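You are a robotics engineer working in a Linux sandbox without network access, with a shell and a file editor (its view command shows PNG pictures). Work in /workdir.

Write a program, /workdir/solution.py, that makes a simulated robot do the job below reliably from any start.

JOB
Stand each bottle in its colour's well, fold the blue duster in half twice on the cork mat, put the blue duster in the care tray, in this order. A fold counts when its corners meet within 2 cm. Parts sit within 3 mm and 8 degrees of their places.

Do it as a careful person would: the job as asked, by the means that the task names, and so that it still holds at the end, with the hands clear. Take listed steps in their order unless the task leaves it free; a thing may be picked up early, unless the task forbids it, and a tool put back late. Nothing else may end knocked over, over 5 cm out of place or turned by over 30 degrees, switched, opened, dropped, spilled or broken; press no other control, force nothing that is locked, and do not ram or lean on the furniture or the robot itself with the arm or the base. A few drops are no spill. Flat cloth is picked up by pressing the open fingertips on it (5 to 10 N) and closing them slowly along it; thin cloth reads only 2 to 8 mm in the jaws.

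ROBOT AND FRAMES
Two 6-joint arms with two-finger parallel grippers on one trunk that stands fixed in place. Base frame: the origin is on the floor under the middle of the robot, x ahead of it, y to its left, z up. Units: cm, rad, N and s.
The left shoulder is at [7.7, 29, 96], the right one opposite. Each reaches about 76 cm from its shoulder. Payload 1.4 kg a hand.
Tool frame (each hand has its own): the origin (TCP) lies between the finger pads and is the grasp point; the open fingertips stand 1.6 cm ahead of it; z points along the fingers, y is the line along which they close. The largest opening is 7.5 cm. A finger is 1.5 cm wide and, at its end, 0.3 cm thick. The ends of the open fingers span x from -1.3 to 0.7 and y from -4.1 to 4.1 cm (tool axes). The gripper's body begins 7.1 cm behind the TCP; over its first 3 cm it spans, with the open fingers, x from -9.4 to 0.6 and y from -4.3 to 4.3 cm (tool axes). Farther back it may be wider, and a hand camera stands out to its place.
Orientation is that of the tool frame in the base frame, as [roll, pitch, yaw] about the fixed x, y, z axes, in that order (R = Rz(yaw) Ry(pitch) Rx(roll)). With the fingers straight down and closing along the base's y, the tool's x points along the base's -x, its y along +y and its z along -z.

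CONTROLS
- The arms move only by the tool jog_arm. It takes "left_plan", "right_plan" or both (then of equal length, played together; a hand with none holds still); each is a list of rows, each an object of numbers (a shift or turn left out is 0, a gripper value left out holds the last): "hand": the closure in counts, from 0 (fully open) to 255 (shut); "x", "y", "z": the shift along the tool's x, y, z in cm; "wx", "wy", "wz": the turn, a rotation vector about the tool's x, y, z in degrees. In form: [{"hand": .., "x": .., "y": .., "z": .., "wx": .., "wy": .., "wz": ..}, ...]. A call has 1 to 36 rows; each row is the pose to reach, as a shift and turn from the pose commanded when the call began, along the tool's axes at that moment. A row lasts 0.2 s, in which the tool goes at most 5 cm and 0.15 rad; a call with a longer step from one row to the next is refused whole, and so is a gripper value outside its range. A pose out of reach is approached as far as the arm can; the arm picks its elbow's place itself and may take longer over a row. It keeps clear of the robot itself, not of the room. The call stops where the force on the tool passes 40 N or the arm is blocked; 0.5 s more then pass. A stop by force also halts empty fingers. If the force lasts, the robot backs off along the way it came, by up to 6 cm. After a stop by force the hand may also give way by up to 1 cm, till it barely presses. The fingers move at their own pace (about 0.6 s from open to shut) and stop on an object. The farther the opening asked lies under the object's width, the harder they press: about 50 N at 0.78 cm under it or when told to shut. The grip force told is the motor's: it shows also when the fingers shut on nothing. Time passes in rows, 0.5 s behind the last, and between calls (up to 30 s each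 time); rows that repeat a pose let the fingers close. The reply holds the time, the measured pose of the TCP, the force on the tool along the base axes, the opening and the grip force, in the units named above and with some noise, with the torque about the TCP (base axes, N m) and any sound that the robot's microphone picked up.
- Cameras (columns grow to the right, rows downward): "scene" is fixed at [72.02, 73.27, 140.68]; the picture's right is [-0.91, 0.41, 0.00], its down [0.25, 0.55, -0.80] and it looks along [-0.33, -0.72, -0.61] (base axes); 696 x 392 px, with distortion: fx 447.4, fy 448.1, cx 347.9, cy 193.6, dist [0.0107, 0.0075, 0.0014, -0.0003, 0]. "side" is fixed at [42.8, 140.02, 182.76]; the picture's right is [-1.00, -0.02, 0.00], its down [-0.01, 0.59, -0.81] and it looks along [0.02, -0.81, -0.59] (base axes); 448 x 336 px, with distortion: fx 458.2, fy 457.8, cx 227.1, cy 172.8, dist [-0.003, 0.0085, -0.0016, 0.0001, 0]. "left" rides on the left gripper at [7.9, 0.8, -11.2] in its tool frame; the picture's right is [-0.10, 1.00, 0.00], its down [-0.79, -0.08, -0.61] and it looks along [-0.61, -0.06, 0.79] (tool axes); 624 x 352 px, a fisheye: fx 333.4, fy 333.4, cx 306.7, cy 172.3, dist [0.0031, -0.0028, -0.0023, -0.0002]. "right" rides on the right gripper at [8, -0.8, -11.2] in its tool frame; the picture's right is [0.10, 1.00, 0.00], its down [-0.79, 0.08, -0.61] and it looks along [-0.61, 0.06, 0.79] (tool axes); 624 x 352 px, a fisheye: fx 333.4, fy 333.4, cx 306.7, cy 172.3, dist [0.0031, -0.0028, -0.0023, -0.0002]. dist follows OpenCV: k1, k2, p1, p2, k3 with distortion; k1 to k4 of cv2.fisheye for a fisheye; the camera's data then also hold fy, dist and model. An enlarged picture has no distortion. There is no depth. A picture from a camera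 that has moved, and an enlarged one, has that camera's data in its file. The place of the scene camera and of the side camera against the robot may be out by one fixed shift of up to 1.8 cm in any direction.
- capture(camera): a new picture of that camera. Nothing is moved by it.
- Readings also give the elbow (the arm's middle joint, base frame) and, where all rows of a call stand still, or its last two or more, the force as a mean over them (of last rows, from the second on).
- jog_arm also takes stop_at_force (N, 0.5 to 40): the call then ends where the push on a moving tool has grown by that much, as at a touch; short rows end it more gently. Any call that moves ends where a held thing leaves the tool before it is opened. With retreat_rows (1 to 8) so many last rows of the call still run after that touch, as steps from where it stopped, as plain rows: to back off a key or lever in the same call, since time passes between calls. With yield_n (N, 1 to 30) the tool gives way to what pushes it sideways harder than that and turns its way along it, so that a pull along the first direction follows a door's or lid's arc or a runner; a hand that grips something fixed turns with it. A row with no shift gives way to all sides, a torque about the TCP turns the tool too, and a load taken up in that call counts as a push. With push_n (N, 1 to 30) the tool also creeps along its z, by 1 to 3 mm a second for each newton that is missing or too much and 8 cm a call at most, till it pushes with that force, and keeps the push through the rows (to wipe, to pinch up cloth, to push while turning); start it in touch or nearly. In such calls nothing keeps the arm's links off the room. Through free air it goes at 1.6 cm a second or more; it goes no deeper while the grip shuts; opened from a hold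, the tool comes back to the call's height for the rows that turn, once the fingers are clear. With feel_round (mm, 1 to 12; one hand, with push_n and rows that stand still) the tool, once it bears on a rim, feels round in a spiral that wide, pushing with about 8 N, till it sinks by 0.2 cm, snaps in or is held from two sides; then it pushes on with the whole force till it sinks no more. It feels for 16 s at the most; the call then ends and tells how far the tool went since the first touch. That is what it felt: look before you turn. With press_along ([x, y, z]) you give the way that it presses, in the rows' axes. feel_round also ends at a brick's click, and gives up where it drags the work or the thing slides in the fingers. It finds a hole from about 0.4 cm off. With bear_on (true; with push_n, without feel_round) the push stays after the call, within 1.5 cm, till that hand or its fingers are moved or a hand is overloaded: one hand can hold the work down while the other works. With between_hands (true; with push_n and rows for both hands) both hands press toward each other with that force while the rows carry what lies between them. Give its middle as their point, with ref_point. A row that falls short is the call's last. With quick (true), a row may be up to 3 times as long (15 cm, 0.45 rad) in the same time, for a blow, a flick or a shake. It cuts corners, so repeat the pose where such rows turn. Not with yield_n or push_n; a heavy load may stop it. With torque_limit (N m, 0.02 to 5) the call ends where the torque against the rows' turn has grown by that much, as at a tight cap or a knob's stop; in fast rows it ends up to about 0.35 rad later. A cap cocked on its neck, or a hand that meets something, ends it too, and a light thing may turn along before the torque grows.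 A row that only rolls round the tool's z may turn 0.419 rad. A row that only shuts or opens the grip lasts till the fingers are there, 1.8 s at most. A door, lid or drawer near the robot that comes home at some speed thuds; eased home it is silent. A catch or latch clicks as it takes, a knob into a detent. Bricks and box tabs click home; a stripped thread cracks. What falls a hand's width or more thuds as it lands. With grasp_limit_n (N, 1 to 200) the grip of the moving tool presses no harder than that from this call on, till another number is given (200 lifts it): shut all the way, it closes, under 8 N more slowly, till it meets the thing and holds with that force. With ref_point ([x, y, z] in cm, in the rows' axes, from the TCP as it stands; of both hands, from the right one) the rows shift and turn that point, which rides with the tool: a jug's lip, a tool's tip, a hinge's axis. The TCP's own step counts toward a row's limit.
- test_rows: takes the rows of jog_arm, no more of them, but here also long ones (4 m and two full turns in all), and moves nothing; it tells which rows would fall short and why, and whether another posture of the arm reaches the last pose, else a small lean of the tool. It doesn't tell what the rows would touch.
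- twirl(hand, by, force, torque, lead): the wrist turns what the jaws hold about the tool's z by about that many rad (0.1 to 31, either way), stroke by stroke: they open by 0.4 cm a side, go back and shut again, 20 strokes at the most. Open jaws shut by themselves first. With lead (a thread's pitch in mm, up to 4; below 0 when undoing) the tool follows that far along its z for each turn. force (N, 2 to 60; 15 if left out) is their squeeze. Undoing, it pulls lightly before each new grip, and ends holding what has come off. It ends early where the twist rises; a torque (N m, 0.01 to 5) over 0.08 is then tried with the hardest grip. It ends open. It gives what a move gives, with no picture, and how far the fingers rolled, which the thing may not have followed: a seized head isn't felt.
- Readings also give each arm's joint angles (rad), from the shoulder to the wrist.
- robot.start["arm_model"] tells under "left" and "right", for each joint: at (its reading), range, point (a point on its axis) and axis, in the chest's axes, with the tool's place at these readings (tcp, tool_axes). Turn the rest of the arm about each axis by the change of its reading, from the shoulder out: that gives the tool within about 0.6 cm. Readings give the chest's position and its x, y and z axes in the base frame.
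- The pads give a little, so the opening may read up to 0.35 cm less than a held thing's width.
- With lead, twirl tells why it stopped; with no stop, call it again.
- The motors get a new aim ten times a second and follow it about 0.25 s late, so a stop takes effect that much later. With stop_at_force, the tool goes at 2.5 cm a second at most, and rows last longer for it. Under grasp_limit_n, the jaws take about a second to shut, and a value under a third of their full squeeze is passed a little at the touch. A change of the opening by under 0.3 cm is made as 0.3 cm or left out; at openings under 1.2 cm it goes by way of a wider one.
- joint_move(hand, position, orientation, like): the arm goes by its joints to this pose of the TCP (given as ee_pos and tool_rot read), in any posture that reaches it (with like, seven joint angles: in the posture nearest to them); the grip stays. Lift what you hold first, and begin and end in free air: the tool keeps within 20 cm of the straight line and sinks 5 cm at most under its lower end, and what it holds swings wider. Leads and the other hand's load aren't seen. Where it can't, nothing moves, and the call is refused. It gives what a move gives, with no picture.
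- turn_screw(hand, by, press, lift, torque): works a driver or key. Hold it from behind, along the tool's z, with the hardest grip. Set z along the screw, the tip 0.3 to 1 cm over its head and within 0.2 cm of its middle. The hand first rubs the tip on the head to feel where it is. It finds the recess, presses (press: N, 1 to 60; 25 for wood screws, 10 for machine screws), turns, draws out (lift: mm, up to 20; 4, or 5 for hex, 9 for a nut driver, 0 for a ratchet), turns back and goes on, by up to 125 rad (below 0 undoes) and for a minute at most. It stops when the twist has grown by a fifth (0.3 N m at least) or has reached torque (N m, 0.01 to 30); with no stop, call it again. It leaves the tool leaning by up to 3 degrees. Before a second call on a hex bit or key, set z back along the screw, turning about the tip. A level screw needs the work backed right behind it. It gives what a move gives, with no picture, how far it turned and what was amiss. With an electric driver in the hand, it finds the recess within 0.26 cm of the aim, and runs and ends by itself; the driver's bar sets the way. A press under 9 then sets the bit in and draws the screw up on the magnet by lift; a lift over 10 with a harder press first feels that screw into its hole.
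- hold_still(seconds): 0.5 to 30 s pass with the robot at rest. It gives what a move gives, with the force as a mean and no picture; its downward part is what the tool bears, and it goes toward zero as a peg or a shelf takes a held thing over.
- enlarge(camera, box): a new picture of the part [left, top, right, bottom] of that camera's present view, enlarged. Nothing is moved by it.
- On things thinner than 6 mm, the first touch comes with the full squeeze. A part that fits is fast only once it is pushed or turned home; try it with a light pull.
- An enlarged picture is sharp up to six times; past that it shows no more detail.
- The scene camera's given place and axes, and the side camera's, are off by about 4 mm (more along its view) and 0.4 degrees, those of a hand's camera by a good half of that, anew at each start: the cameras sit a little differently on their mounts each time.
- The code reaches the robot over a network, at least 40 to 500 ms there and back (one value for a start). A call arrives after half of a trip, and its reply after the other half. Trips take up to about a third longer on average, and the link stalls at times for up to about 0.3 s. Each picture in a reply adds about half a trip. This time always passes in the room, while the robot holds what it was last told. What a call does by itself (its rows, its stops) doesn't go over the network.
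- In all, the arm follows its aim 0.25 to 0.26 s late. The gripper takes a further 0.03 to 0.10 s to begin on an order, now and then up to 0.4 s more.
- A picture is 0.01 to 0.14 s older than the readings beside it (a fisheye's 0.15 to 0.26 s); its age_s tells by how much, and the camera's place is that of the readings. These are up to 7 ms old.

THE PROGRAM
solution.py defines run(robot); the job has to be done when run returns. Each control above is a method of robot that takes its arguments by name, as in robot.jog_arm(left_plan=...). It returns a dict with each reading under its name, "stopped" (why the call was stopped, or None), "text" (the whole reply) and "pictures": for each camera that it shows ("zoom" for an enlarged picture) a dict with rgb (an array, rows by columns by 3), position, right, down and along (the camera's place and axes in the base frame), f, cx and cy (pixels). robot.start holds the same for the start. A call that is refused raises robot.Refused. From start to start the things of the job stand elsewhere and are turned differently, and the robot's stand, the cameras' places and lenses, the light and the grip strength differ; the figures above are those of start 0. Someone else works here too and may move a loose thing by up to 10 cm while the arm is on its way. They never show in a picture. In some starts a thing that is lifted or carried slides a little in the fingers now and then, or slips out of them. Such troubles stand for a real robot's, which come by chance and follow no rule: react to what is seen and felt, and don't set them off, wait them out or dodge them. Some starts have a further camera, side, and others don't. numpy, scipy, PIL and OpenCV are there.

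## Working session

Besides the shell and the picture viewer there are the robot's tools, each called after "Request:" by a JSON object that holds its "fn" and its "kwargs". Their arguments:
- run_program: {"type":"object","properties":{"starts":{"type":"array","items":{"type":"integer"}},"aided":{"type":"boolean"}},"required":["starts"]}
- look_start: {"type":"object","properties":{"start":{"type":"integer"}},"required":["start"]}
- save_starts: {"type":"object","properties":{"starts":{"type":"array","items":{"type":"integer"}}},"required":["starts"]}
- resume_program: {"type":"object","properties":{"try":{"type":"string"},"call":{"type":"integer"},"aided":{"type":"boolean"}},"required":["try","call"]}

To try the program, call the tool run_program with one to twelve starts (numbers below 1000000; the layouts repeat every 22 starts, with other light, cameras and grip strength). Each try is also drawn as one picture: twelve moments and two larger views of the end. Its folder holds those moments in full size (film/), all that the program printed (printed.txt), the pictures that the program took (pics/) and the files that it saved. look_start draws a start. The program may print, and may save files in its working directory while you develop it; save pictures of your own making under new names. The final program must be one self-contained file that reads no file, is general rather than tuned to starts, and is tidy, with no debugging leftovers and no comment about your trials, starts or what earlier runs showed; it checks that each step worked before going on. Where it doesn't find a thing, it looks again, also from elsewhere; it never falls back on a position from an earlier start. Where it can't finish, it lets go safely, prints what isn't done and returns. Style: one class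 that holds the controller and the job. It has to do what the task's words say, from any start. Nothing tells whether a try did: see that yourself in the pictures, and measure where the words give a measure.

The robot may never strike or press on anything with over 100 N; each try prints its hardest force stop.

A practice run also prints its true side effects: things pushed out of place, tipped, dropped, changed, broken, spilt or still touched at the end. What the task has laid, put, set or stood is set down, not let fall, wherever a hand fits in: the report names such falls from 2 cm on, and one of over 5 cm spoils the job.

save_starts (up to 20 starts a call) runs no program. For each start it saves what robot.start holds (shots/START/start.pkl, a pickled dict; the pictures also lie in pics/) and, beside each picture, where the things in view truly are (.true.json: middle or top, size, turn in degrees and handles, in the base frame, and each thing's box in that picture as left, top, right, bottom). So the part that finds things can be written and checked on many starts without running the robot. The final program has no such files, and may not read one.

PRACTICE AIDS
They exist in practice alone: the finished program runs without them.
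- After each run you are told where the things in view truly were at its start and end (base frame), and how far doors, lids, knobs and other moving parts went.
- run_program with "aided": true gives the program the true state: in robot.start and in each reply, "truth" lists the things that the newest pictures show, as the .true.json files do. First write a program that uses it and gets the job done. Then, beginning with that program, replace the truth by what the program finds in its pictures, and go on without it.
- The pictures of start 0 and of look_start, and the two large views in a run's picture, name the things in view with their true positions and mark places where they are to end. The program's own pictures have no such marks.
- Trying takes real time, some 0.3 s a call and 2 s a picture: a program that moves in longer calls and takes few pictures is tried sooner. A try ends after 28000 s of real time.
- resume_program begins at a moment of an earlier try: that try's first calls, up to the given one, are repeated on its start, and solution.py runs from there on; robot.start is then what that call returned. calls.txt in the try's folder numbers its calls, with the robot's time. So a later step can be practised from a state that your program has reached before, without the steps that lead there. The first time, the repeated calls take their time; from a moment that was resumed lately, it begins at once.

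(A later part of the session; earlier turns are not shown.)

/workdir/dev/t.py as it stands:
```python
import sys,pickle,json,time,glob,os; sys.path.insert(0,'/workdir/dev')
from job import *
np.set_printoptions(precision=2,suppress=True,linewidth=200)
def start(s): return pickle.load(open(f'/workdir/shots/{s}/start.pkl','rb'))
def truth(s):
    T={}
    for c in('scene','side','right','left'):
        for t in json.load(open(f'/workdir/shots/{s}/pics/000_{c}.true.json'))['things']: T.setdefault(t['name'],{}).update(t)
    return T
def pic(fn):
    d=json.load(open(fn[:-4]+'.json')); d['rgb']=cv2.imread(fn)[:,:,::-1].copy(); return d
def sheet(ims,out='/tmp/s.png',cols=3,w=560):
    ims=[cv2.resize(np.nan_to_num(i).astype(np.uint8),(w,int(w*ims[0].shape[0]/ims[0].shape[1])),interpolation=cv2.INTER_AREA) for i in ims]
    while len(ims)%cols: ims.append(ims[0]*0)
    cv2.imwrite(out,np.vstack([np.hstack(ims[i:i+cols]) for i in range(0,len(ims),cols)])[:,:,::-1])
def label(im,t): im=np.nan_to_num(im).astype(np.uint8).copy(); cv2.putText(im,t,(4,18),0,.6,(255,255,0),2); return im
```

```bash
cd /workdir; cat dev/mock.py; cat dev/ex.py; cat dev/dg.py; for s in 96 98; do grep -n -E "CHECKPOINT|BOX|EXP" runs/087_start$s/log.txt | cut -c1-220; done
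```

```text
"""Dry run of the duster steps on an ideal robot, with synthetic maps."""
from harness import *
import glob
class Fake:
    def __init__(s,st): s.st=dict(st); s.f=open('/tmp/mock.log','w'); s.n=0; s.truth={}; s.t=0; s.calls=[]
    def jog_arm(s,**k):
        s.n+=1; rows=0
        for h in HANDS:
            if h+'_plan' in k:
                P=k[h+'_plan']; rows=len(P); r=P[-1]; R=Rotation.from_euler('xyz',s.st[h+'_tool_rot']).as_matrix()
                d=np.array([r['x'],r['y'],r['z']])
                if 'stop_at_force' in k: d=d*0.11
                s.st[h+'_ee_pos']=(np.array(s.st[h+'_ee_pos'])+R@d).tolist()
                s.st[h+'_tool_rot']=Rotation.from_matrix(R@turn(np.radians([r['wx'],r['wy'],r['wz']]))).as_euler('xyz').tolist()
                if 'hand' in r: s.st[h+'_gripper_width']=max(.2,7.5*(1-r['hand']/255))
        s.t+=.2*rows+.7; s.st=dict(s.st,stopped=None,text=''); return s.st
    def hold_still(s,seconds): s.t+=seconds; return s.st
class M(Dev):
    def look(s,n): return s.views[n]
    def look_closer(s,n,p): return s.views[n]
    def shift_seen(s,*a): return np.zeros(2)
    def save(s): pass
    def short(s,*a): pass
    def planned(s,*a): pass
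    def find_tray(s,*a): return True
    def stage(s,n,*a,**k): n.startswith(('surv','tray','pinch')) or print('  ',n,round(s.robot.t),*[(s.tip(h)-s.mat).round(1) for h in HANDS],*[np.degrees(s.stance(h)).round() for h in HANDS])
    def move(s,paths,*a,**k):
        w=min(s.margin(h,p) for h in paths for p in paths[h]); n=len(next(iter(paths.values())))
        g=min(s.gaps({h:paths[h][i] for h in paths}).min() for i in range(n))
        if w<0.04 or g<2: print('     tight: margin %.2f gap %.1f'%(w,g),[f.name for f in traceback.extract_stack()[-5:-1]])
        return super().move(paths,*a,**k)
    def note(s,*v):
        if v[0] in('stances','EXP stroke tip'): print('      ',*[fmt(x) for x in v])
    def look_at_duster(s,hands):
        g=plane_grid(s.duster_place,34,.2); w=s.work_place(); P=s.script.pop(0)
        if len(P)==2: c,size=P; P=np.array(c)+(SQUARE+.5)*size
        mask=cv2.fillPoly(np.zeros(g.shape[:2],np.uint8),[((np.array(P)+w-g[0,0])/.2).round().astype(np.int32)],1)>0
        return make_map(g,mask,mask&False,[])
def dry(v,ck='018_start4',mat=None):
    j=restore(M,sorted(glob.glob(f'/workdir/runs/{ck}/ck*'),key=lambda f:int(f.split('ck')[-1][:-4]))[0]); j.robot=Fake(j.state); j.v=v; j.rounds=9
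    if mat is not None:
        d=np.array(mat)-j.mat[:2]; j.mat[:2]+=d; j.tray.bed+=d; j.tray.middle+=d; j.duster_place=j.mat[:2].copy()
        for b in j.bottles.values(): b[:2]+=d
    tb=j.tray.bed-j.work_place()
    j.script=[((1,0),(20,26.4)),((1,0),(25,29.4)),*[((0,0),(29.4,29.4))]*2,((1.5,0),(14.6,29.4)),((1.5,4),(14.7,14.7)),(tb-7.5,(14.7,14.7))]
    t=time.time(); j.fold_and_stow_duster(); print('sim',round(j.robot.t),'cpu %.1f'%(time.time()-t))
if __name__=='__main__':
    from b import BASE
    for m in eval(sys.argv[1]): print('MAT',m); dry(dict(BASE,until=1e9,**eval(sys.argv[2])),'053_start11',m)
from t import *
import re
from callpics import fit
ims=[]
for r in sys.argv[1].split(','):
    d=glob.glob(f'/workdir/runs/{r}*')[0]; print('==',d[-11:]); L=open(d+'/log.txt').read().split('\n')
    fs=[f for f in sorted(glob.glob(d+'/pics/*.png'),key=lambda f:int(os.path.basename(f).split('_')[0])) if not os.path.basename(f).startswith('000')]
    pics=[i for i,l in enumerate(L) if re.match(r'  #\d+ (enlarge|capture)',l)]; fs=fs[-len(pics):]
    for i,l in enumerate(L):
        if re.match(r'VARIANT|GRIP|HUNG|EXP|PINCH|pressed|stances|Trace|\w*Error',l): print(l.strip()[:170])
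        elif 'STOP' in l or 'SHORT' in l: print(l.split()[0],l[max(l.find('STOP'),l.find('SHORT')):][:110].strip())
        if l.startswith('STAGE') and (len(sys.argv)<4 or l.split()[1] in sys.argv[3].split(',')): ims.append((d.split('/')[-1][:3]+' '+l.split()[1],fs[pics.index(max(p for p in pics if p<i))]))
cols=int(sys.argv[2]); w=1400//cols; asp=float(os.environ.get("A",.62))
sheet([label(fit(np.clip(pic(f)['rgb']*1.3,0,255).astype(np.uint8),w,int(w*asp)),t) for t,f in ims],cols=cols,w=w)
from t import *
import re
for d in sorted(glob.glob(f'/workdir/runs/{sys.argv[1]}*'),key=lambda d:int(d.split('start')[-1].split('_')[0])):
    out=[]
    for l in open(d+'/log.txt'):
        l=l.strip()
        if l.startswith('BOX'): out.append('\n B'+l.split()[1]+l.split()[2][0]+l.split()[3][0]+' '+re.sub(r'\s+',' ',l[l.rfind('['):]))
        elif l.startswith('VARIANT'): out.append(l[8:])
        elif l.startswith('PINCH'): out.append(l.replace('PINCH ','P').replace('left ','l').replace('right ','r').replace('True','+').replace('False','-'))
        elif l.startswith('HUNG'): out.append(re.sub(r' w[\d.]+','',l).replace('HUNG span ','H').replace('left corner','l').replace('right corner','r'))
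        elif l.startswith('STAGE') and 'survey' not in l: out.append(l.split()[1])
        elif l.startswith('EXP') and re.match('EXP (survey[123]|tray)',l): out.append(re.sub(r'\s+',' ',l[l.find(' d '):]))
        elif l.startswith(('BOTTLES','END')): out.append(l)
        elif 'STOP' in l and 'stop_at_force' not in l: out.append('STOP'+l.split()[0]+l[l.find('STOP')+4:][:40])
        elif 'SHORT' in l: out.append('short'+l.split()[0])
    print('==',d.split('/')[-1],' '.join(out))
160:BOX 0 None None [  4.79 -11.59] 40.68 [ 8.78 21.39] 0.86
163:EXP survey0 ((2.20, 4.30, 0.10), (-6.60, 5.80, 0.40), (2.90, 6.30, 1.10), (3.60, -11.40, 0.20)) d [ 2.1  8.9  9.5 15.8 17.7 20. ] 3D [ 8.9 20. ]
203:BOX 0 left None [ -0.13 -20.1 ] 20.85 [16.79 29.02] 0.85
206:EXP survey0 ((-10.70, 4.80, 0.10), (3.30, 11.30, 0.10), (-6.00, -8.30, 0.10), (4.00, -20.00, 0.30)) d [13.9 15.4 15.4 21.7 28.8 31.3] 3D [15.4 31.3]
270:BOX 0 right None [-17.45  -4.44] -21.50 [25.12 18.23] 0.87
273:EXP survey0 ((7.20, -15.60, 3.00), (3.90, 1.40, 0.30), (-8.80, -5.80, 0.10), (-17.40, -3.90, 0.10)) d [ 8.8 14.6 17.3 18.8 21.9 27.2] 3D [14.6 27.4]
298:BOX 0 left None [-26.23  -4.38] -28.38 [24.42 15.03] 0.72
301:EXP survey0 ((-8.10, -8.80, 0.10), (-26.60, -5.00, -0.20), (-11.80, 2.10, 0.10), (6.70, -4.70, 10.20)) d [11.5 15.4 16.4 18.9 19.7 33.3] 3D [16.4 34.9]
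338:BOX 0 right None [-16.82 -21.51] -4.84 [19.05 35.81] 0.72
341:EXP survey0 ((-12.90, -1.40, 0.10), (-0.20, -22.60, 4.10), (-18.70, -2.80, 0.10), (3.10, 16.20, 0.70)) d [ 6.  23.8 24.7 27.1 28.9 38.9] 3D [23.8 39.1]
400:BOX 0 left 0 [-20.09 -20.05] 3.12 [29.32 29.2 ] 0.99
403:EXP survey0 ((-19.90, -19.90, 0.10), (9.20, -18.30, 0.40), (6.40, 9.10, 3.10), (-21.60, 9.50, 0.10)) d [27.5 28.  29.1 29.4 39.1 41.5] 3D [28.2 41.5]
413:BOX 0 None 0 [-19.83 -20.17] 3.81 [29.23 29.15] 1.01
416:EXP survey0 ((-19.80, -19.90, 0.10), (9.30, -18.10, 0.30), (7.40, 10.30, 1.10), (-21.60, 9.50, 0.10)) d [28.5 29.  29.2 29.5 40.6 41.4] 3D [29.  41.4]
417:CHECKPOINT 281 
428:BOX 0 None 0 [-19.82 -20.1 ] 3.73 [29.21 29.12] 1.00
431:EXP survey0 ((-19.80, -19.90, 0.10), (9.30, -18.10, 0.30), (7.40, 10.30, 1.10), (-21.60, 9.50, 0.10)) d [28.5 29.  29.2 29.5 40.6 41.4] 3D [29.  41.4]
459:EXP pinched1 ((-17.70, -19.70, 0.10), (7.00, -18.10, 0.30), (4.70, 10.80, 0.70), (-19.70, 9.70, 0.10)) d [24.4 24.8 29.  29.5 37.8 38.5] 3D [24.8 38.5]
463:EXP hung1 ((-1.70, -19.40, 3.90), (1.40, -19.40, 4.80), (0.60, 9.20, 3.80), (0.30, 9.60, 3.50)) d [ 0.5  3.1 28.6 28.7 29.  29.1] 3D [ 3.2 29.1]
473:BOX 1 None 1 [-16.58 -19.67] 0.00 [14.4 29.4] 1.01
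476:EXP survey1 ((-2.80, -19.50, 0.10), (-2.80, -19.70, 0.30), (-2.10, 9.20, 1.00), (-2.30, 9.80, 0.40)) d [ 0.2  0.6 28.7 28.9 29.3 29.5] 3D [ 0.9 29.5]
477:CHECKPOINT 313 
509:EXP pinched2 ((-4.30, -16.20, 0.10), (-4.70, -16.10, 0.40), (-3.90, 7.20, 1.00), (-3.80, 7.70, 0.40)) d [ 0.4  0.5 23.3 23.4 23.8 23.9] 3D [ 0.8 23.9]
514:EXP hung2 ((-4.00, 3.80, 4.10), (-3.70, 2.60, 4.70), (-3.60, 5.50, 5.10), (-3.80, 4.50, 4.10)) d [0.7 1.  1.2 1.7 1.9 2.9] 3D [1.4 2.9]
524:BOX 2 None 2 [-16.75 -13.4 ] -4.97 [14.36 14.4 ] 1.01
527:EXP survey2 ((-2.60, -0.50, 0.10), (-4.60, -0.90, 0.10), (-1.20, -0.70, 0.90), (-1.50, -0.10, 0.40)) d [0.7 1.2 1.4 2.  3.2 3.4] 3D [1.2 3.5]
528:CHECKPOINT 346 
544:EXP pinched3 ((-2.40, -0.70, 0.10), (-4.40, -1.20, 0.10), (-1.20, -0.90, 0.90), (-1.40, -0.40, 0.60)) d [0.5 1.  1.2 2.1 3.1 3.2] 3D [1.2 3.3]
551:EXP in3 ((-2.10, -35.60, 0.80), (-2.60, -35.60, 0.60), (-1.40, -36.10, 1.60), (-1.40, -35.60, 1.50)) d [0.5 0.5 0.7 0.9 1.2 1.3] 3D [0.5 1.6]
560:BOX tray [ 0.4 -1.1] 0.00 [16.8 17. ] 0.99
563:EXP tray ((-2.10, -35.60, 0.80), (-2.60, -35.50, 0.60), (-1.40, -36.10, 1.60), (-1.40, -35.60, 1.50)) d [0.5 0.5 0.7 0.9 1.2 1.3] 3D [0.5 1.7]
167:BOX 0 None None [  3.05 -14.21] 9.07 [ 8.48 19.82] 0.75
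170:EXP survey0 ((7.70, -0.30, 0.10), (-0.50, 5.70, 0.10), (8.40, 4.10, 1.90), (2.70, -14.30, 0.10)) d [ 4.5  9.  10.2 14.9 19.3 20.3] 3D [ 9.2 20.3]
219:BOX 0 left None [  9.43 -17.41] 37.12 [19.26 24.23] 0.76
222:EXP survey0 ((-5.00, 1.40, 0.60), (9.60, 13.00, 2.40), (13.50, -4.70, 0.10), (10.40, -15.90, 0.90)) d [11.6 18.1 18.6 19.5 23.2 28.9] 3D [18.3 28.9]
250:BOX 0 right None [ -5.75 -10.77] -20.62 [22.05 20.49] 0.86
253:EXP survey0 ((16.40, -16.20, 3.40), (16.70, 0.30, 3.10), (0.60, 3.50, 0.60), (-6.50, -9.70, 0.10)) d [15.  16.4 16.5 23.8 25.3 25.3] 3D [16.5 25.4]
281:BOX 0 left 0 [-10.67 -19.31] 0.00 [29.2 29. ] 0.98
284:EXP survey0 ((18.90, -18.10, 1.20), (-9.90, -19.50, 0.10), (-10.70, 9.90, 0.10), (16.00, 8.90, 2.70)) d [26.7 27.2 28.8 29.4 38.4 40.7] 3D [27.2 40.8]
294:BOX 0 None 0 [-10.19 -19.62] 1.55 [29.29 29.3 ] 1.00
297:EXP survey0 ((18.90, -18.10, 1.20), (-9.90, -19.50, 0.10), (-10.70, 9.90, 0.10), (17.40, 9.20, 0.90)) d [27.3 28.1 28.8 29.4 39.6 40.7] 3D [28.1 40.8]
298:CHECKPOINT 202 
309:BOX 0 None 0 [-10.35 -19.49] 0.69 [29.17 29.46] 0.99
312:EXP survey0 ((18.90, -18.10, 1.20), (-9.90, -19.50, 0.10), (-10.70, 9.90, 0.10), (17.40, 9.20, 0.90)) d [27.3 28.1 28.8 29.4 39.6 40.7] 3D [28.1 40.8]
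343:EXP pinched1 ((17.00, -18.70, 0.30), (-7.80, -19.40, 0.10), (-9.20, 10.10, 0.10), (15.30, 9.30, 0.80)) d [24.5 24.8 28.1 29.5 36.8 38.9] 3D [24.8 38.9]
347:EXP hung1 ((11.10, -19.80, 4.70), (9.80, -19.00, 4.90), (9.70, 9.30, 4.00), (10.90, 8.00, 5.30)) d [ 1.5  1.8 27.  27.8 28.3 29.1] 3D [ 2.2 29.1]
357:BOX 1 None 1 [ -7.32 -20.08] -1.59 [14.28 29.78] 1.00
360:EXP survey1 ((6.80, -19.90, 0.90), (6.60, -19.80, 0.70), (7.10, 9.40, 0.40), (6.40, 8.10, 1.00)) d [ 0.2  1.5 27.9 28.  29.2 29.3] 3D [ 1.6 29.3]
361:CHECKPOINT 237 
394:EXP pinched2 ((4.80, -16.60, 0.70), (4.70, -16.90, 0.60), (5.30, 6.80, 0.40), (4.30, 5.50, 1.10)) d [ 0.3  1.6 22.1 22.4 23.4 23.7] 3D [ 1.8 23.7]
399:EXP hung2 ((6.20, 2.80, 5.20), (6.10, 2.50, 4.70), (5.90, 4.70, 4.50), (4.60, 4.90, 6.30)) d [0.3 1.3 1.9 2.2 2.6 2.8] 3D [2.  3.3]
409:BOX 2 None 2 [ -7.8  -14.53] -3.07 [14.69 15.02] 1.00
412:EXP survey2 ((7.30, -2.20, 0.10), (6.90, -1.00, 0.10), (7.30, -0.10, 0.20), (6.30, -1.20, 1.20)) d [0.6 1.  1.3 1.4 1.5 2.1] 3D [1.3 2.1]
413:CHECKPOINT 271 
429:EXP pinched3 ((7.60, -2.40, 0.10), (7.30, -1.20, 0.10), (7.50, -0.50, 0.40), (6.40, -1.60, 1.40)) d [0.7 1.  1.2 1.4 1.6 1.9] 3D [1.2 1.9]
436:EXP in3 ((-0.40, -37.10, 0.40), (-0.40, -36.50, 0.40), (-0.50, -36.20, 1.00), (-1.90, -37.30, 1.80)) d [0.3 0.6 0.9 1.5 1.7 1.8] 3D [0.7 2.2]
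445:BOX tray [ 0.7  -1.79] -5.31 [16.54 18.31] 0.98
448:EXP tray ((-0.40, -37.10, 0.40), (-0.40, -36.40, 0.40), (-0.60, -36.20, 1.00), (-1.90, -37.30, 1.80)) d [0.3 0.7 0.9 1.5 1.7 1.7] 3D [0.7 2.2]
```

View /workdir/start0/pics/000_scene.png

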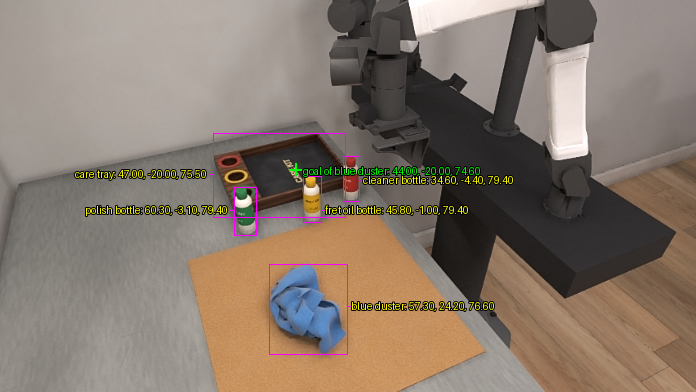

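```bash
cd /workdir/dev; python3 dg.py 087 | cut -c1-170 | head -150
```

```text
== 087_start88 {bite: 2.90, irons: ((0.70, 7, 0), (0.70, 7, 8))} 
 B0NN [ 8.97 17.78] 0.76 P+ rw0.24 P+ lw0.43 H29.3 l1 d2.4 r3 d2.8 
 B0lN [17.2 23. ] 0.75 P+ rw0.2 H21.4 l1 d2.4 r0 d1.6 
 B0rN [23.27 28.53] 0.92 P+ lw0.27 H25.4 l3 d0.7 r0 d1.5 
 B0l0 [25.51 28.15] 0.96 
 B0N0 [26.23 28.36] 0.95 short#283 short#284 P- rw5.53 ironed P- rw7.29 ironed 
 B0NN [26.08 28.25] 0.91 P- rw0.0 P+ lw0.18 H0.0 l2 d0.3 
 B0lN [20.63 13.09] 0.94 P+ rw0.2 H31.2 l2 d0.3 r0 d3.4 
 B0rN [13.25 31.49] 0.72 P+ lw0.22 H16.9 l3 d1.1 r0 d3.6 
 B0lN [28.62 28.31] 0.91 
 B0N0 [28.8 28.44] 0.94 short#400 P- lw5.47 ironed short#408 short#410 P- lw4.86 ironed P- rw7.27 ironed P- rw7.29 ironed
== 087_start89 {bite0: 2.60, bite: 2.30, irons: ((0.70, 7, 0), (0.70, 7, 8))} 
 B0NN [10.82 19.07] 0.83 P+ rw0.16 P+ lw0.35 H32.1 l1 d3.4 r3 d1.0 
 B0lN [25.49 19.88] 0.72 P+ rw0.16 H24.3 l1 d3.7 r2 d0.5 
 B0rN [24.22 22.48] 0.94 P+ lw0.16 H27.5 l3 d1.7 r2 d0.5 
 B0l0 [29.38 29.1 ] 0.97 
 B0N0 [29.34 29.37] 1.00 P- lw4.88 ironed P- lw4.88 ironed 
 B0N0 [29.31 29.4 ] 0.99 P+ lw0.2 rw0.2 pinched1 hung1 
 B1N1 [14.2 29.6] 1.00  d [ 1. 1.3 27.5 28.2 28.8 29.5] 3D [ 1.4 29.5] P+ lw0.31 Pwalk 0.35 Pwalk 0.35 pinched2 hung2 
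 B2N2 [14.22 14.63] 0.97  d [0.5 1.5 1.7 4.6 4.8 5.2] 3D [1.5 5.2] P+ rw0.23 pinched3 in3 
 Btray[- [16.56 18.35] 0.98 tray  d [0.7 2.7 2.9 3.3 6. 6.1] 3D [2.7 6.2] END ok 486.10 1332.78
== 087_start90 {bite0: 2.30, bite: 1.80, irons: ((0.70, 7, 0), (0.70, 7, 8))} 
 B0NN [ 9.21 21.19] 0.85 P+ rw0.19 P+ lw0.19 H31.1 l1 d3.6 r3 d5.1 
 B0lN [21.06 24.39] 0.72 P- rw0.0 P- rw0.0 
 B0NN [22.39 24.35] 0.68 P- rw0.0 P+ lw0.19 H0.0 l1 d3.4 
 B0lN [19.46 11.11] 0.82 P+ rw0.15 H37.5 l1 d2.9 r3 d0.5 
 B0rN [17.25 34.97] 0.71 P- lw0.0 P- lw0.0 
 B0NN [22.47 27.77] 0.71 P+ rw0.15 P- lw0.0 H0.0 r3 d1.0 
 B0rN [20.38 15.34] 0.86 P+ lw0.08 H31.4 l1 d9.9 r3 d1.6 
 B0lN [21.08 25.04] 0.93 P- rw0.0 P+ rw0.11 H30.9 l1 d11.3 r2 d0.8 
 B0rN [24.15 29.37] 0.87 P+ lw0.15 H26.9 l3 d0.3 r2 d0.8 
 B0l0 [29.48 29.24] 0.96 
 B0N0 [29.33 29.51] 1.00 P- lw4.9 ironed short#362 P- lw4.86 ironed P- rw4.9 ironed P- rw4.94 ironed
== 087_start91 {bite: 2.90, irons: ((0.70, 7, 8), (0.70, 14, 2))} STOP#87 stopped in row 5 (right hand): the held 
 B0NN [16.82 14.3 ] 0.80 P+ rw0.2 P+ lw0.37 H32.2 l1 d0.7 r3 d0.6 
 B0lN [25.5 22.08] 0.71 P+ rw0.17 H19.4 l1 d0.8 r2 d1.2 
 B0rN [23.76 29.06] 0.95 
 B0NN [24.64 28.89] 0.94 P+ rw0.2 P+ lw0.2 H26.1 l0 d0.4 r3 d1.1 
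 B0l0 [28.32 28.91] 0.95 
 B0N0 [29.08 29.36] 0.98 P- rw5.1 ironed P- rw5.07 ironed P- lw5.51 ironed P- lw5.58 ironed 
 B0N0 [29.2 29. ] 0.98 P+ lw0.2 rw0.17 pinched1 hung1 
 B1N1 [14.09 29.5 ] 1.00  d [ 0.7 0.8 27.2 27.7 27.8 28.4] 3D [ 2.7 28.4] P+ lw0.31 Pwalk 0.27 Pwalk 0.34 pinched2 hung2 
 B2NN [13.86 16.76] 0.94  d [0.4 1.3 1.7 3.1 4.1 4.5] 3D [1.5 4.5] P+ rw0.37 short#341 P- lw4.25 H0.0 r1 d15.4
== 087_start92 {bite0: 2.60, bite: 2.30, irons: ((0.70, 7, 8), (0.70, 14, 2))} 
 B0NN [ 8.57 20.11] 0.91 P+ lw0.33 H0.0 l1 d5.1 
 B0lN [21.2 10.96] 0.85 P+ rw0.11 H32.6 l1 d5.3 r3 d0.6 
 B0rN [16.02 27.85] 0.74 P- lw0.0 P+ lw0.15 H26.6 l0 d0.2 r3 d0.5 
 B0l0 [26.98 28.67] 0.98 
 B0N0 [26.43 29.05] 0.99 P- lw4.88 ironed P- lw4.88 ironed 
 B0N0 [26.33 29.1 ] 0.99 P+ lw0.22 rw0.22 pinched1 hung1 
 B1NN [15.6 30. ] 0.94  d [ 1.3 4.5 27.5 28.7 29.4 30.6] 3D [ 4.5 30.6] P+ rw0.22 P+ lw0.18 H27.2 l0 d9.4 r2 d11.0 
 B0lN [16.2 30.41] 0.91 
 B0NN [15.57 31.21] 0.92 P+ rw0.18 P+ lw0.18 H40.3 l0 d1.1 r2 d1.0 
 B0lN [15.04 31.12] 0.76 P+ rw0.22 H26.6 l0 d0.9 r3 d0.8 
 B0rN [15.71 35.33] 0.71 P+ lw0.18 H23.4 l2 d1.1 r3 d1.1 
 B0lN [16.79 30.31] 0.76 P+ rw0.07 H40.6 l2 d1.2 r0 d1.6
== 087_start93 {bite0: 2.30, bite: 1.80, irons: ((0.70, 7, 8), (0.70, 14, 2))} 
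 B0NN [ 7.91 19.3 ] 0.89 P+ rw0.29 P+ lw0.18 H35.4 l1 d1.8 r3 d7.5 
 B0lN [24.61 28.74] 0.80 P- rw0.0 P+ rw0.18 H26.9 l1 d1.8 r0 d0.3 
 B0r0 [29.01 29.75] 0.98 
 B0N0 [29.15 29.22] 1.00 
 B0N0 [29.15 29.23] 1.00 P+ lw0.21 rw0.19 pinched1 hung1 
 B1N1 [14.21 29.8 ] 1.01  d [ 0.5 1.1 28.7 29. 29. 29.3] 3D [ 1.3 29.3] P+ lw0.34 Pwalk 0.34 Pwalk 0.37 pinched2 hung2 
 B2NN [14.29 16.23] 0.94  d [0.4 0.7 1. 2.3 2.9 3.3] 3D [1. 3.6] P+ rw0.19 short#254 P- lw3.5 H0.0 r1 d17.7 
 B0rN [11.65 11.56] 0.87 P- lw0.0 short#273 P+ lw0.14 H19.9 l0 d0.6 r2 d16.9 
 B0lN [15.41 21.35] 0.82 P+ rw0.22 H26.1 l0 d0.5 r1 d0.3 
 B0r0 [29.23 29.67] 0.96 
 B0N0 [29.33 29.32] 0.97 short#337 short#339 P- lw6.7 ironed P- lw1.3 ironed P- lw4.93 ironed P- lw4.91 ironed P- rw4.93 ironed P- rw4.86 ironed
== 087_start94 {bite: 2.90, irons: ((-1.40, 7, 0), (1.50, 7, 8))} STOP#70 stopped in row 6 (right hand): the held 
 B0NN [ 8.06 19.73] 0.89 P+ rw0.27 P+ lw0.27 H27.6 l1 d2.5 r3 d4.9 
 B0lN [16.19 23.43] 0.69 P+ rw0.19 H19.0 l1 d2.9 r0 d0.6 
 B0rN [22.29 21.66] 0.90 P+ lw0.15 H25.1 l3 d0.3 r0 d0.6 
 B0l0 [28.93 29.04] 0.97 
 B0N0 [29. 29.4] 1.00 P- rw6.99 ironed P- rw4.1 ironed 
 B0N0 [28.97 29.13] 1.00 STOP#214 stopped in row 15 (right hand): the hel P+ lw0.23 rw0.19 pinched1 hung1 
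 B1N1 [14.2 30. ] 1.01  d [ 0.6 1.7 27.6 28.2 29. 29.6] 3D [ 1.8 29.6] P+ lw0.46 Pwalk 0.46 Pwalk 0.30 pinched2 hung2 
 B2N2 [14.29 15.49] 0.98  d [0.1 0.6 0.6 1.9 1.9 2. ] 3D [1.1 2.1] P+ rw0.11 pinched3 in3 
 Btray[- [17.21 18.41] 0.97 tray  d [0.9 1.6 1.6 1.7 2. 3.3] 3D [1.7 3.4] END ok 481.40 1267.22
== 087_start95 {bite0: 2.60, bite: 2.30, irons: ((-1.40, 7, 0), (1.50, 7, 8))} 
 B0NN [10.48 21.12] 0.82 P+ rw0.18 P- lw0.0 H0.0 r3 d0.2 
 B0rN [28.79 13.18] 0.89 short#158 short#160 P+ lw0.28 H31.4 l2 d9.2 r3 d0.3 
 B0lN [22.38 25.9 ] 0.86 P+ rw0.16 H31.6 l1 d11.4 r0 d0.6 
 B0rN [21.89 26.92] 0.68 P+ lw0.18 H22.6 l3 d3.1 r0 d0.5 
 B0l0 [25.04 29.15] 0.95 
 B0N0 [26.16 29.61] 0.98 STOP#229 stopped in row 3 (left hand): the arm w P- lw7.1 ironed P- lw1.32 ironed P- rw7.0 ironed P- rw4.12 ironed 
 B0N0 [26.49 29.34] 1.01 P+ lw0.16 rw0.2 pinched1 hung1 
 B1N1 [14.68 30.51] 0.98  d [ 1.6 3.4 26.1 27.6 29.4 31. ] 3D [ 3.5 31. ] P+ lw0.3 Pwalk 0.32 Pwalk 0.32 pinched2 hung2 
 B2NN [13. 17.8] 0.93  d [1.6 2.2 2.9 3.8 5. 6.6] 3D [2.5 6.6] P- rw3.78 short#340 P- lw3.8 
 B0NN [13.44 17.24] 0.95 P- rw3.78 short#349 P- lw3.8 
 B0NN [13. 17.6] 0.96 P- rw3.78 short#358 P- lw3.8 
 B0NN [13.2 17.4] 0.96 P- rw3.78 short#367 P- lw3.8
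== 087_start96 {bite0: 2.30, bite: 1.80, irons: ((-1.40, 7, 0), (1.50, 7, 8))} 
 B0NN [ 8.78 21.39] 0.86 P+ rw0.18 short#123 P+ lw0.29 H27.7 l1 d5.3 r3 d0.6 
 B0lN [16.79 29.02] 0.85 P- rw0.0 P+ rw0.19 H20.1 l1 d5.6 r0 d0.6 
 B0rN [25.12 18.23] 0.87 P+ lw0.16 H0.0 l3 d0.6 r3 d35.7 
 B0lN [24.42 15.03] 0.72 P+ rw0.11 H41.0 l3 d0.6 r1 d1.0 
 B0rN [19.05 35.81] 0.72 P- lw0.05 P+ lw0.19 H26.8 l2 d0.2 r1 d1.0 
 B0l0 [29.32 29.2 ] 0.99 
 B0N0 [29.23 29.15] 1.01 
 B0N0 [29.21 29.12] 1.00 STOP#298 stopped in row 15 (left hand): the held P+ lw0.21 rw0.19 pinched1 hung1 
 B1N1 [14.4 29.4] 1.01  d [ 0.2 0.6 28.7 28.9 29.3 29.5] 3D [ 0.9 29.5] P+ lw0.72 Pwalk 0.34 Pwalk 0.34 pinched2 hung2 
 B2N2 [14.36 14.4 ] 1.01  d [0.7 1.2 1.4 2. 3.2 3.4] 3D [1.2 3.5] P+ rw0.32 pinched3 in3 
 Btray[0 [16.8 17. ] 0.99 tray  d [0.5 0.5 0.7 0.9 1.2 1.3] 3D [0.5 1.7] END ok 575.20 1761.33
== 087_start97 {bite: 2.90, irons: ((-1.40, 12, 0), (-1.40, 12, 0))} 
 B0NN [ 7.55 21.94] 0.90 P+ rw0.22 P+ lw0.97 H32.7 l1 d5.8 r3 d2.9 
 B0lN [26.14 26.22] 0.74 P+ rw0.17 H25.9 l1 d3.6 r0 d1.4 
 B0rN [25.59 22.04] 0.78 P+ lw0.17 H26.6 l3 d0.3 r0 d1.3 
 B0l0 [29.08 29.19] 0.97 
 B0N0 [29.37 29.53] 1.00 short#192 short#193 P- lw7.05 ironed short#200 P- lw6.97 ironed 
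 B0N0 [29.16 29.52] 1.00 P+ lw0.22 rw0.2 pinched1 hung1 
 B1N1 [14.71 30.31] 1.00  d [ 0.9 1.3 28.3 28.7 29.1 29.5] 3D [ 1.6 29.5] P+ lw0.59 Pwalk 0.35 Pwalk 0.35 pinched2 hung2 
 B2NN [14.63 16.5 ] 0.97  d [0.8 2. 2.5 3.3 4.1 5.6] 3D [2. 5.6] P+ rw0.33 P+ lw0.27 H12.0 l3 d10.8 r3 d15.9 
 B0lN [10.05 17.27] 0.81 P+ rw0.29 H23.0 l2 d10.3 r1 d11.3 
 B0rN [10.2 29.2] 0.98 P+ lw0.2 H26.3 l2 d0.3 r1 d11.5 
 B0lN [20.39 25.38] 0.76 P+ rw0.2 H22.7 l2 d0.2 r3 d0.4
== 087_start98 {bite0: 2.60, bite: 2.30, irons: ((-1.40, 12, 0), (-1.40, 12, 0))} 
 B0NN [ 8.48 19.82] 0.75 P+ rw0.2 P+ lw0.29 H30.6 l1 d1.8 r3 d0.8 
 B0lN [19.26 24.23] 0.76 P+ rw0.14 H20.3 l1 d1.8 r0 d0.8 
 B0rN [22.05 20.49] 0.86 P+ lw0.2 H24.8 l3 d1.1 r0 d0.6 
 B0l0 [29.2 29. ] 0.98 
 B0N0 [29.29 29.3 ] 1.00 
 B0N0 [29.17 29.46] 0.99 P+ lw0.26 rw0.2 pinched1 hung1 
 B1N1 [14.28 29.78] 1.00  d [ 0.2 1.5 27.9 28. 29.2 29.3] 3D [ 1.6 29.3] P+ lw0.32 Pwalk 0.35 Pwalk 0.38 pinched2 hung2 
 B2N2 [14.69 15.02] 1.00  d [0.6 1. 1.3 1.4 1.5 2.1] 3D [1.3 2.1] P+ rw0.32 pinched3 in3 
 Btray[0 [16.54 18.31] 0.98 tray  d [0.3 0.7 0.9 1.5 1.7 1.7] 3D [0.7 2.2] END ok 426.80 1185.24
== 087_start99 {bite0: 2.30, bite: 1.80, irons: ((-1.40, 12, 0), (-1.40, 12, 0))} 
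 B0NN [10.06 19.15] 0.78 P+ rw0.17 P+ lw0.25 H35.0 l1 d2.3 r3 d0.3 
 B0lN [23.94 27.14] 0.73 P+ rw0.19 H23.9 l1 d3.3 r2 d0.5 
 B0r0 [26.74 29.03] 0.95 
 B0N0 [28.17 29.2 ] 0.95 short#202 short#203 P- lw6.68 ironed short#209 short#210 P- lw4.94 ironed 
 B0N0 [27.85 28.94] 0.99 P+ lw0.29 rw0.23 pinched1 hung1 
 B1N1 [13.93 30.19] 0.96  d [ 2.1 3.3 25.5 27.6 28.7 30.8] 3D [ 3.9 30.8] P+ lw0.27 Pwalk 0.34 Pwalk 0.92 pinched2 hung2 
 B2N2 [15. 14.62] 0.99  d [1.3 2.1 3. 3.3 3.4 3.5] 3D [3. 3.6] P+ rw0.17 pinched3 in3 
 Btray[2 [17.48 19.17] 0.90 tray  d [1.1 2. 3. 3.2 4.3 5.9] 3D [2.8 6. ] END ok 494.10 1257.90
```

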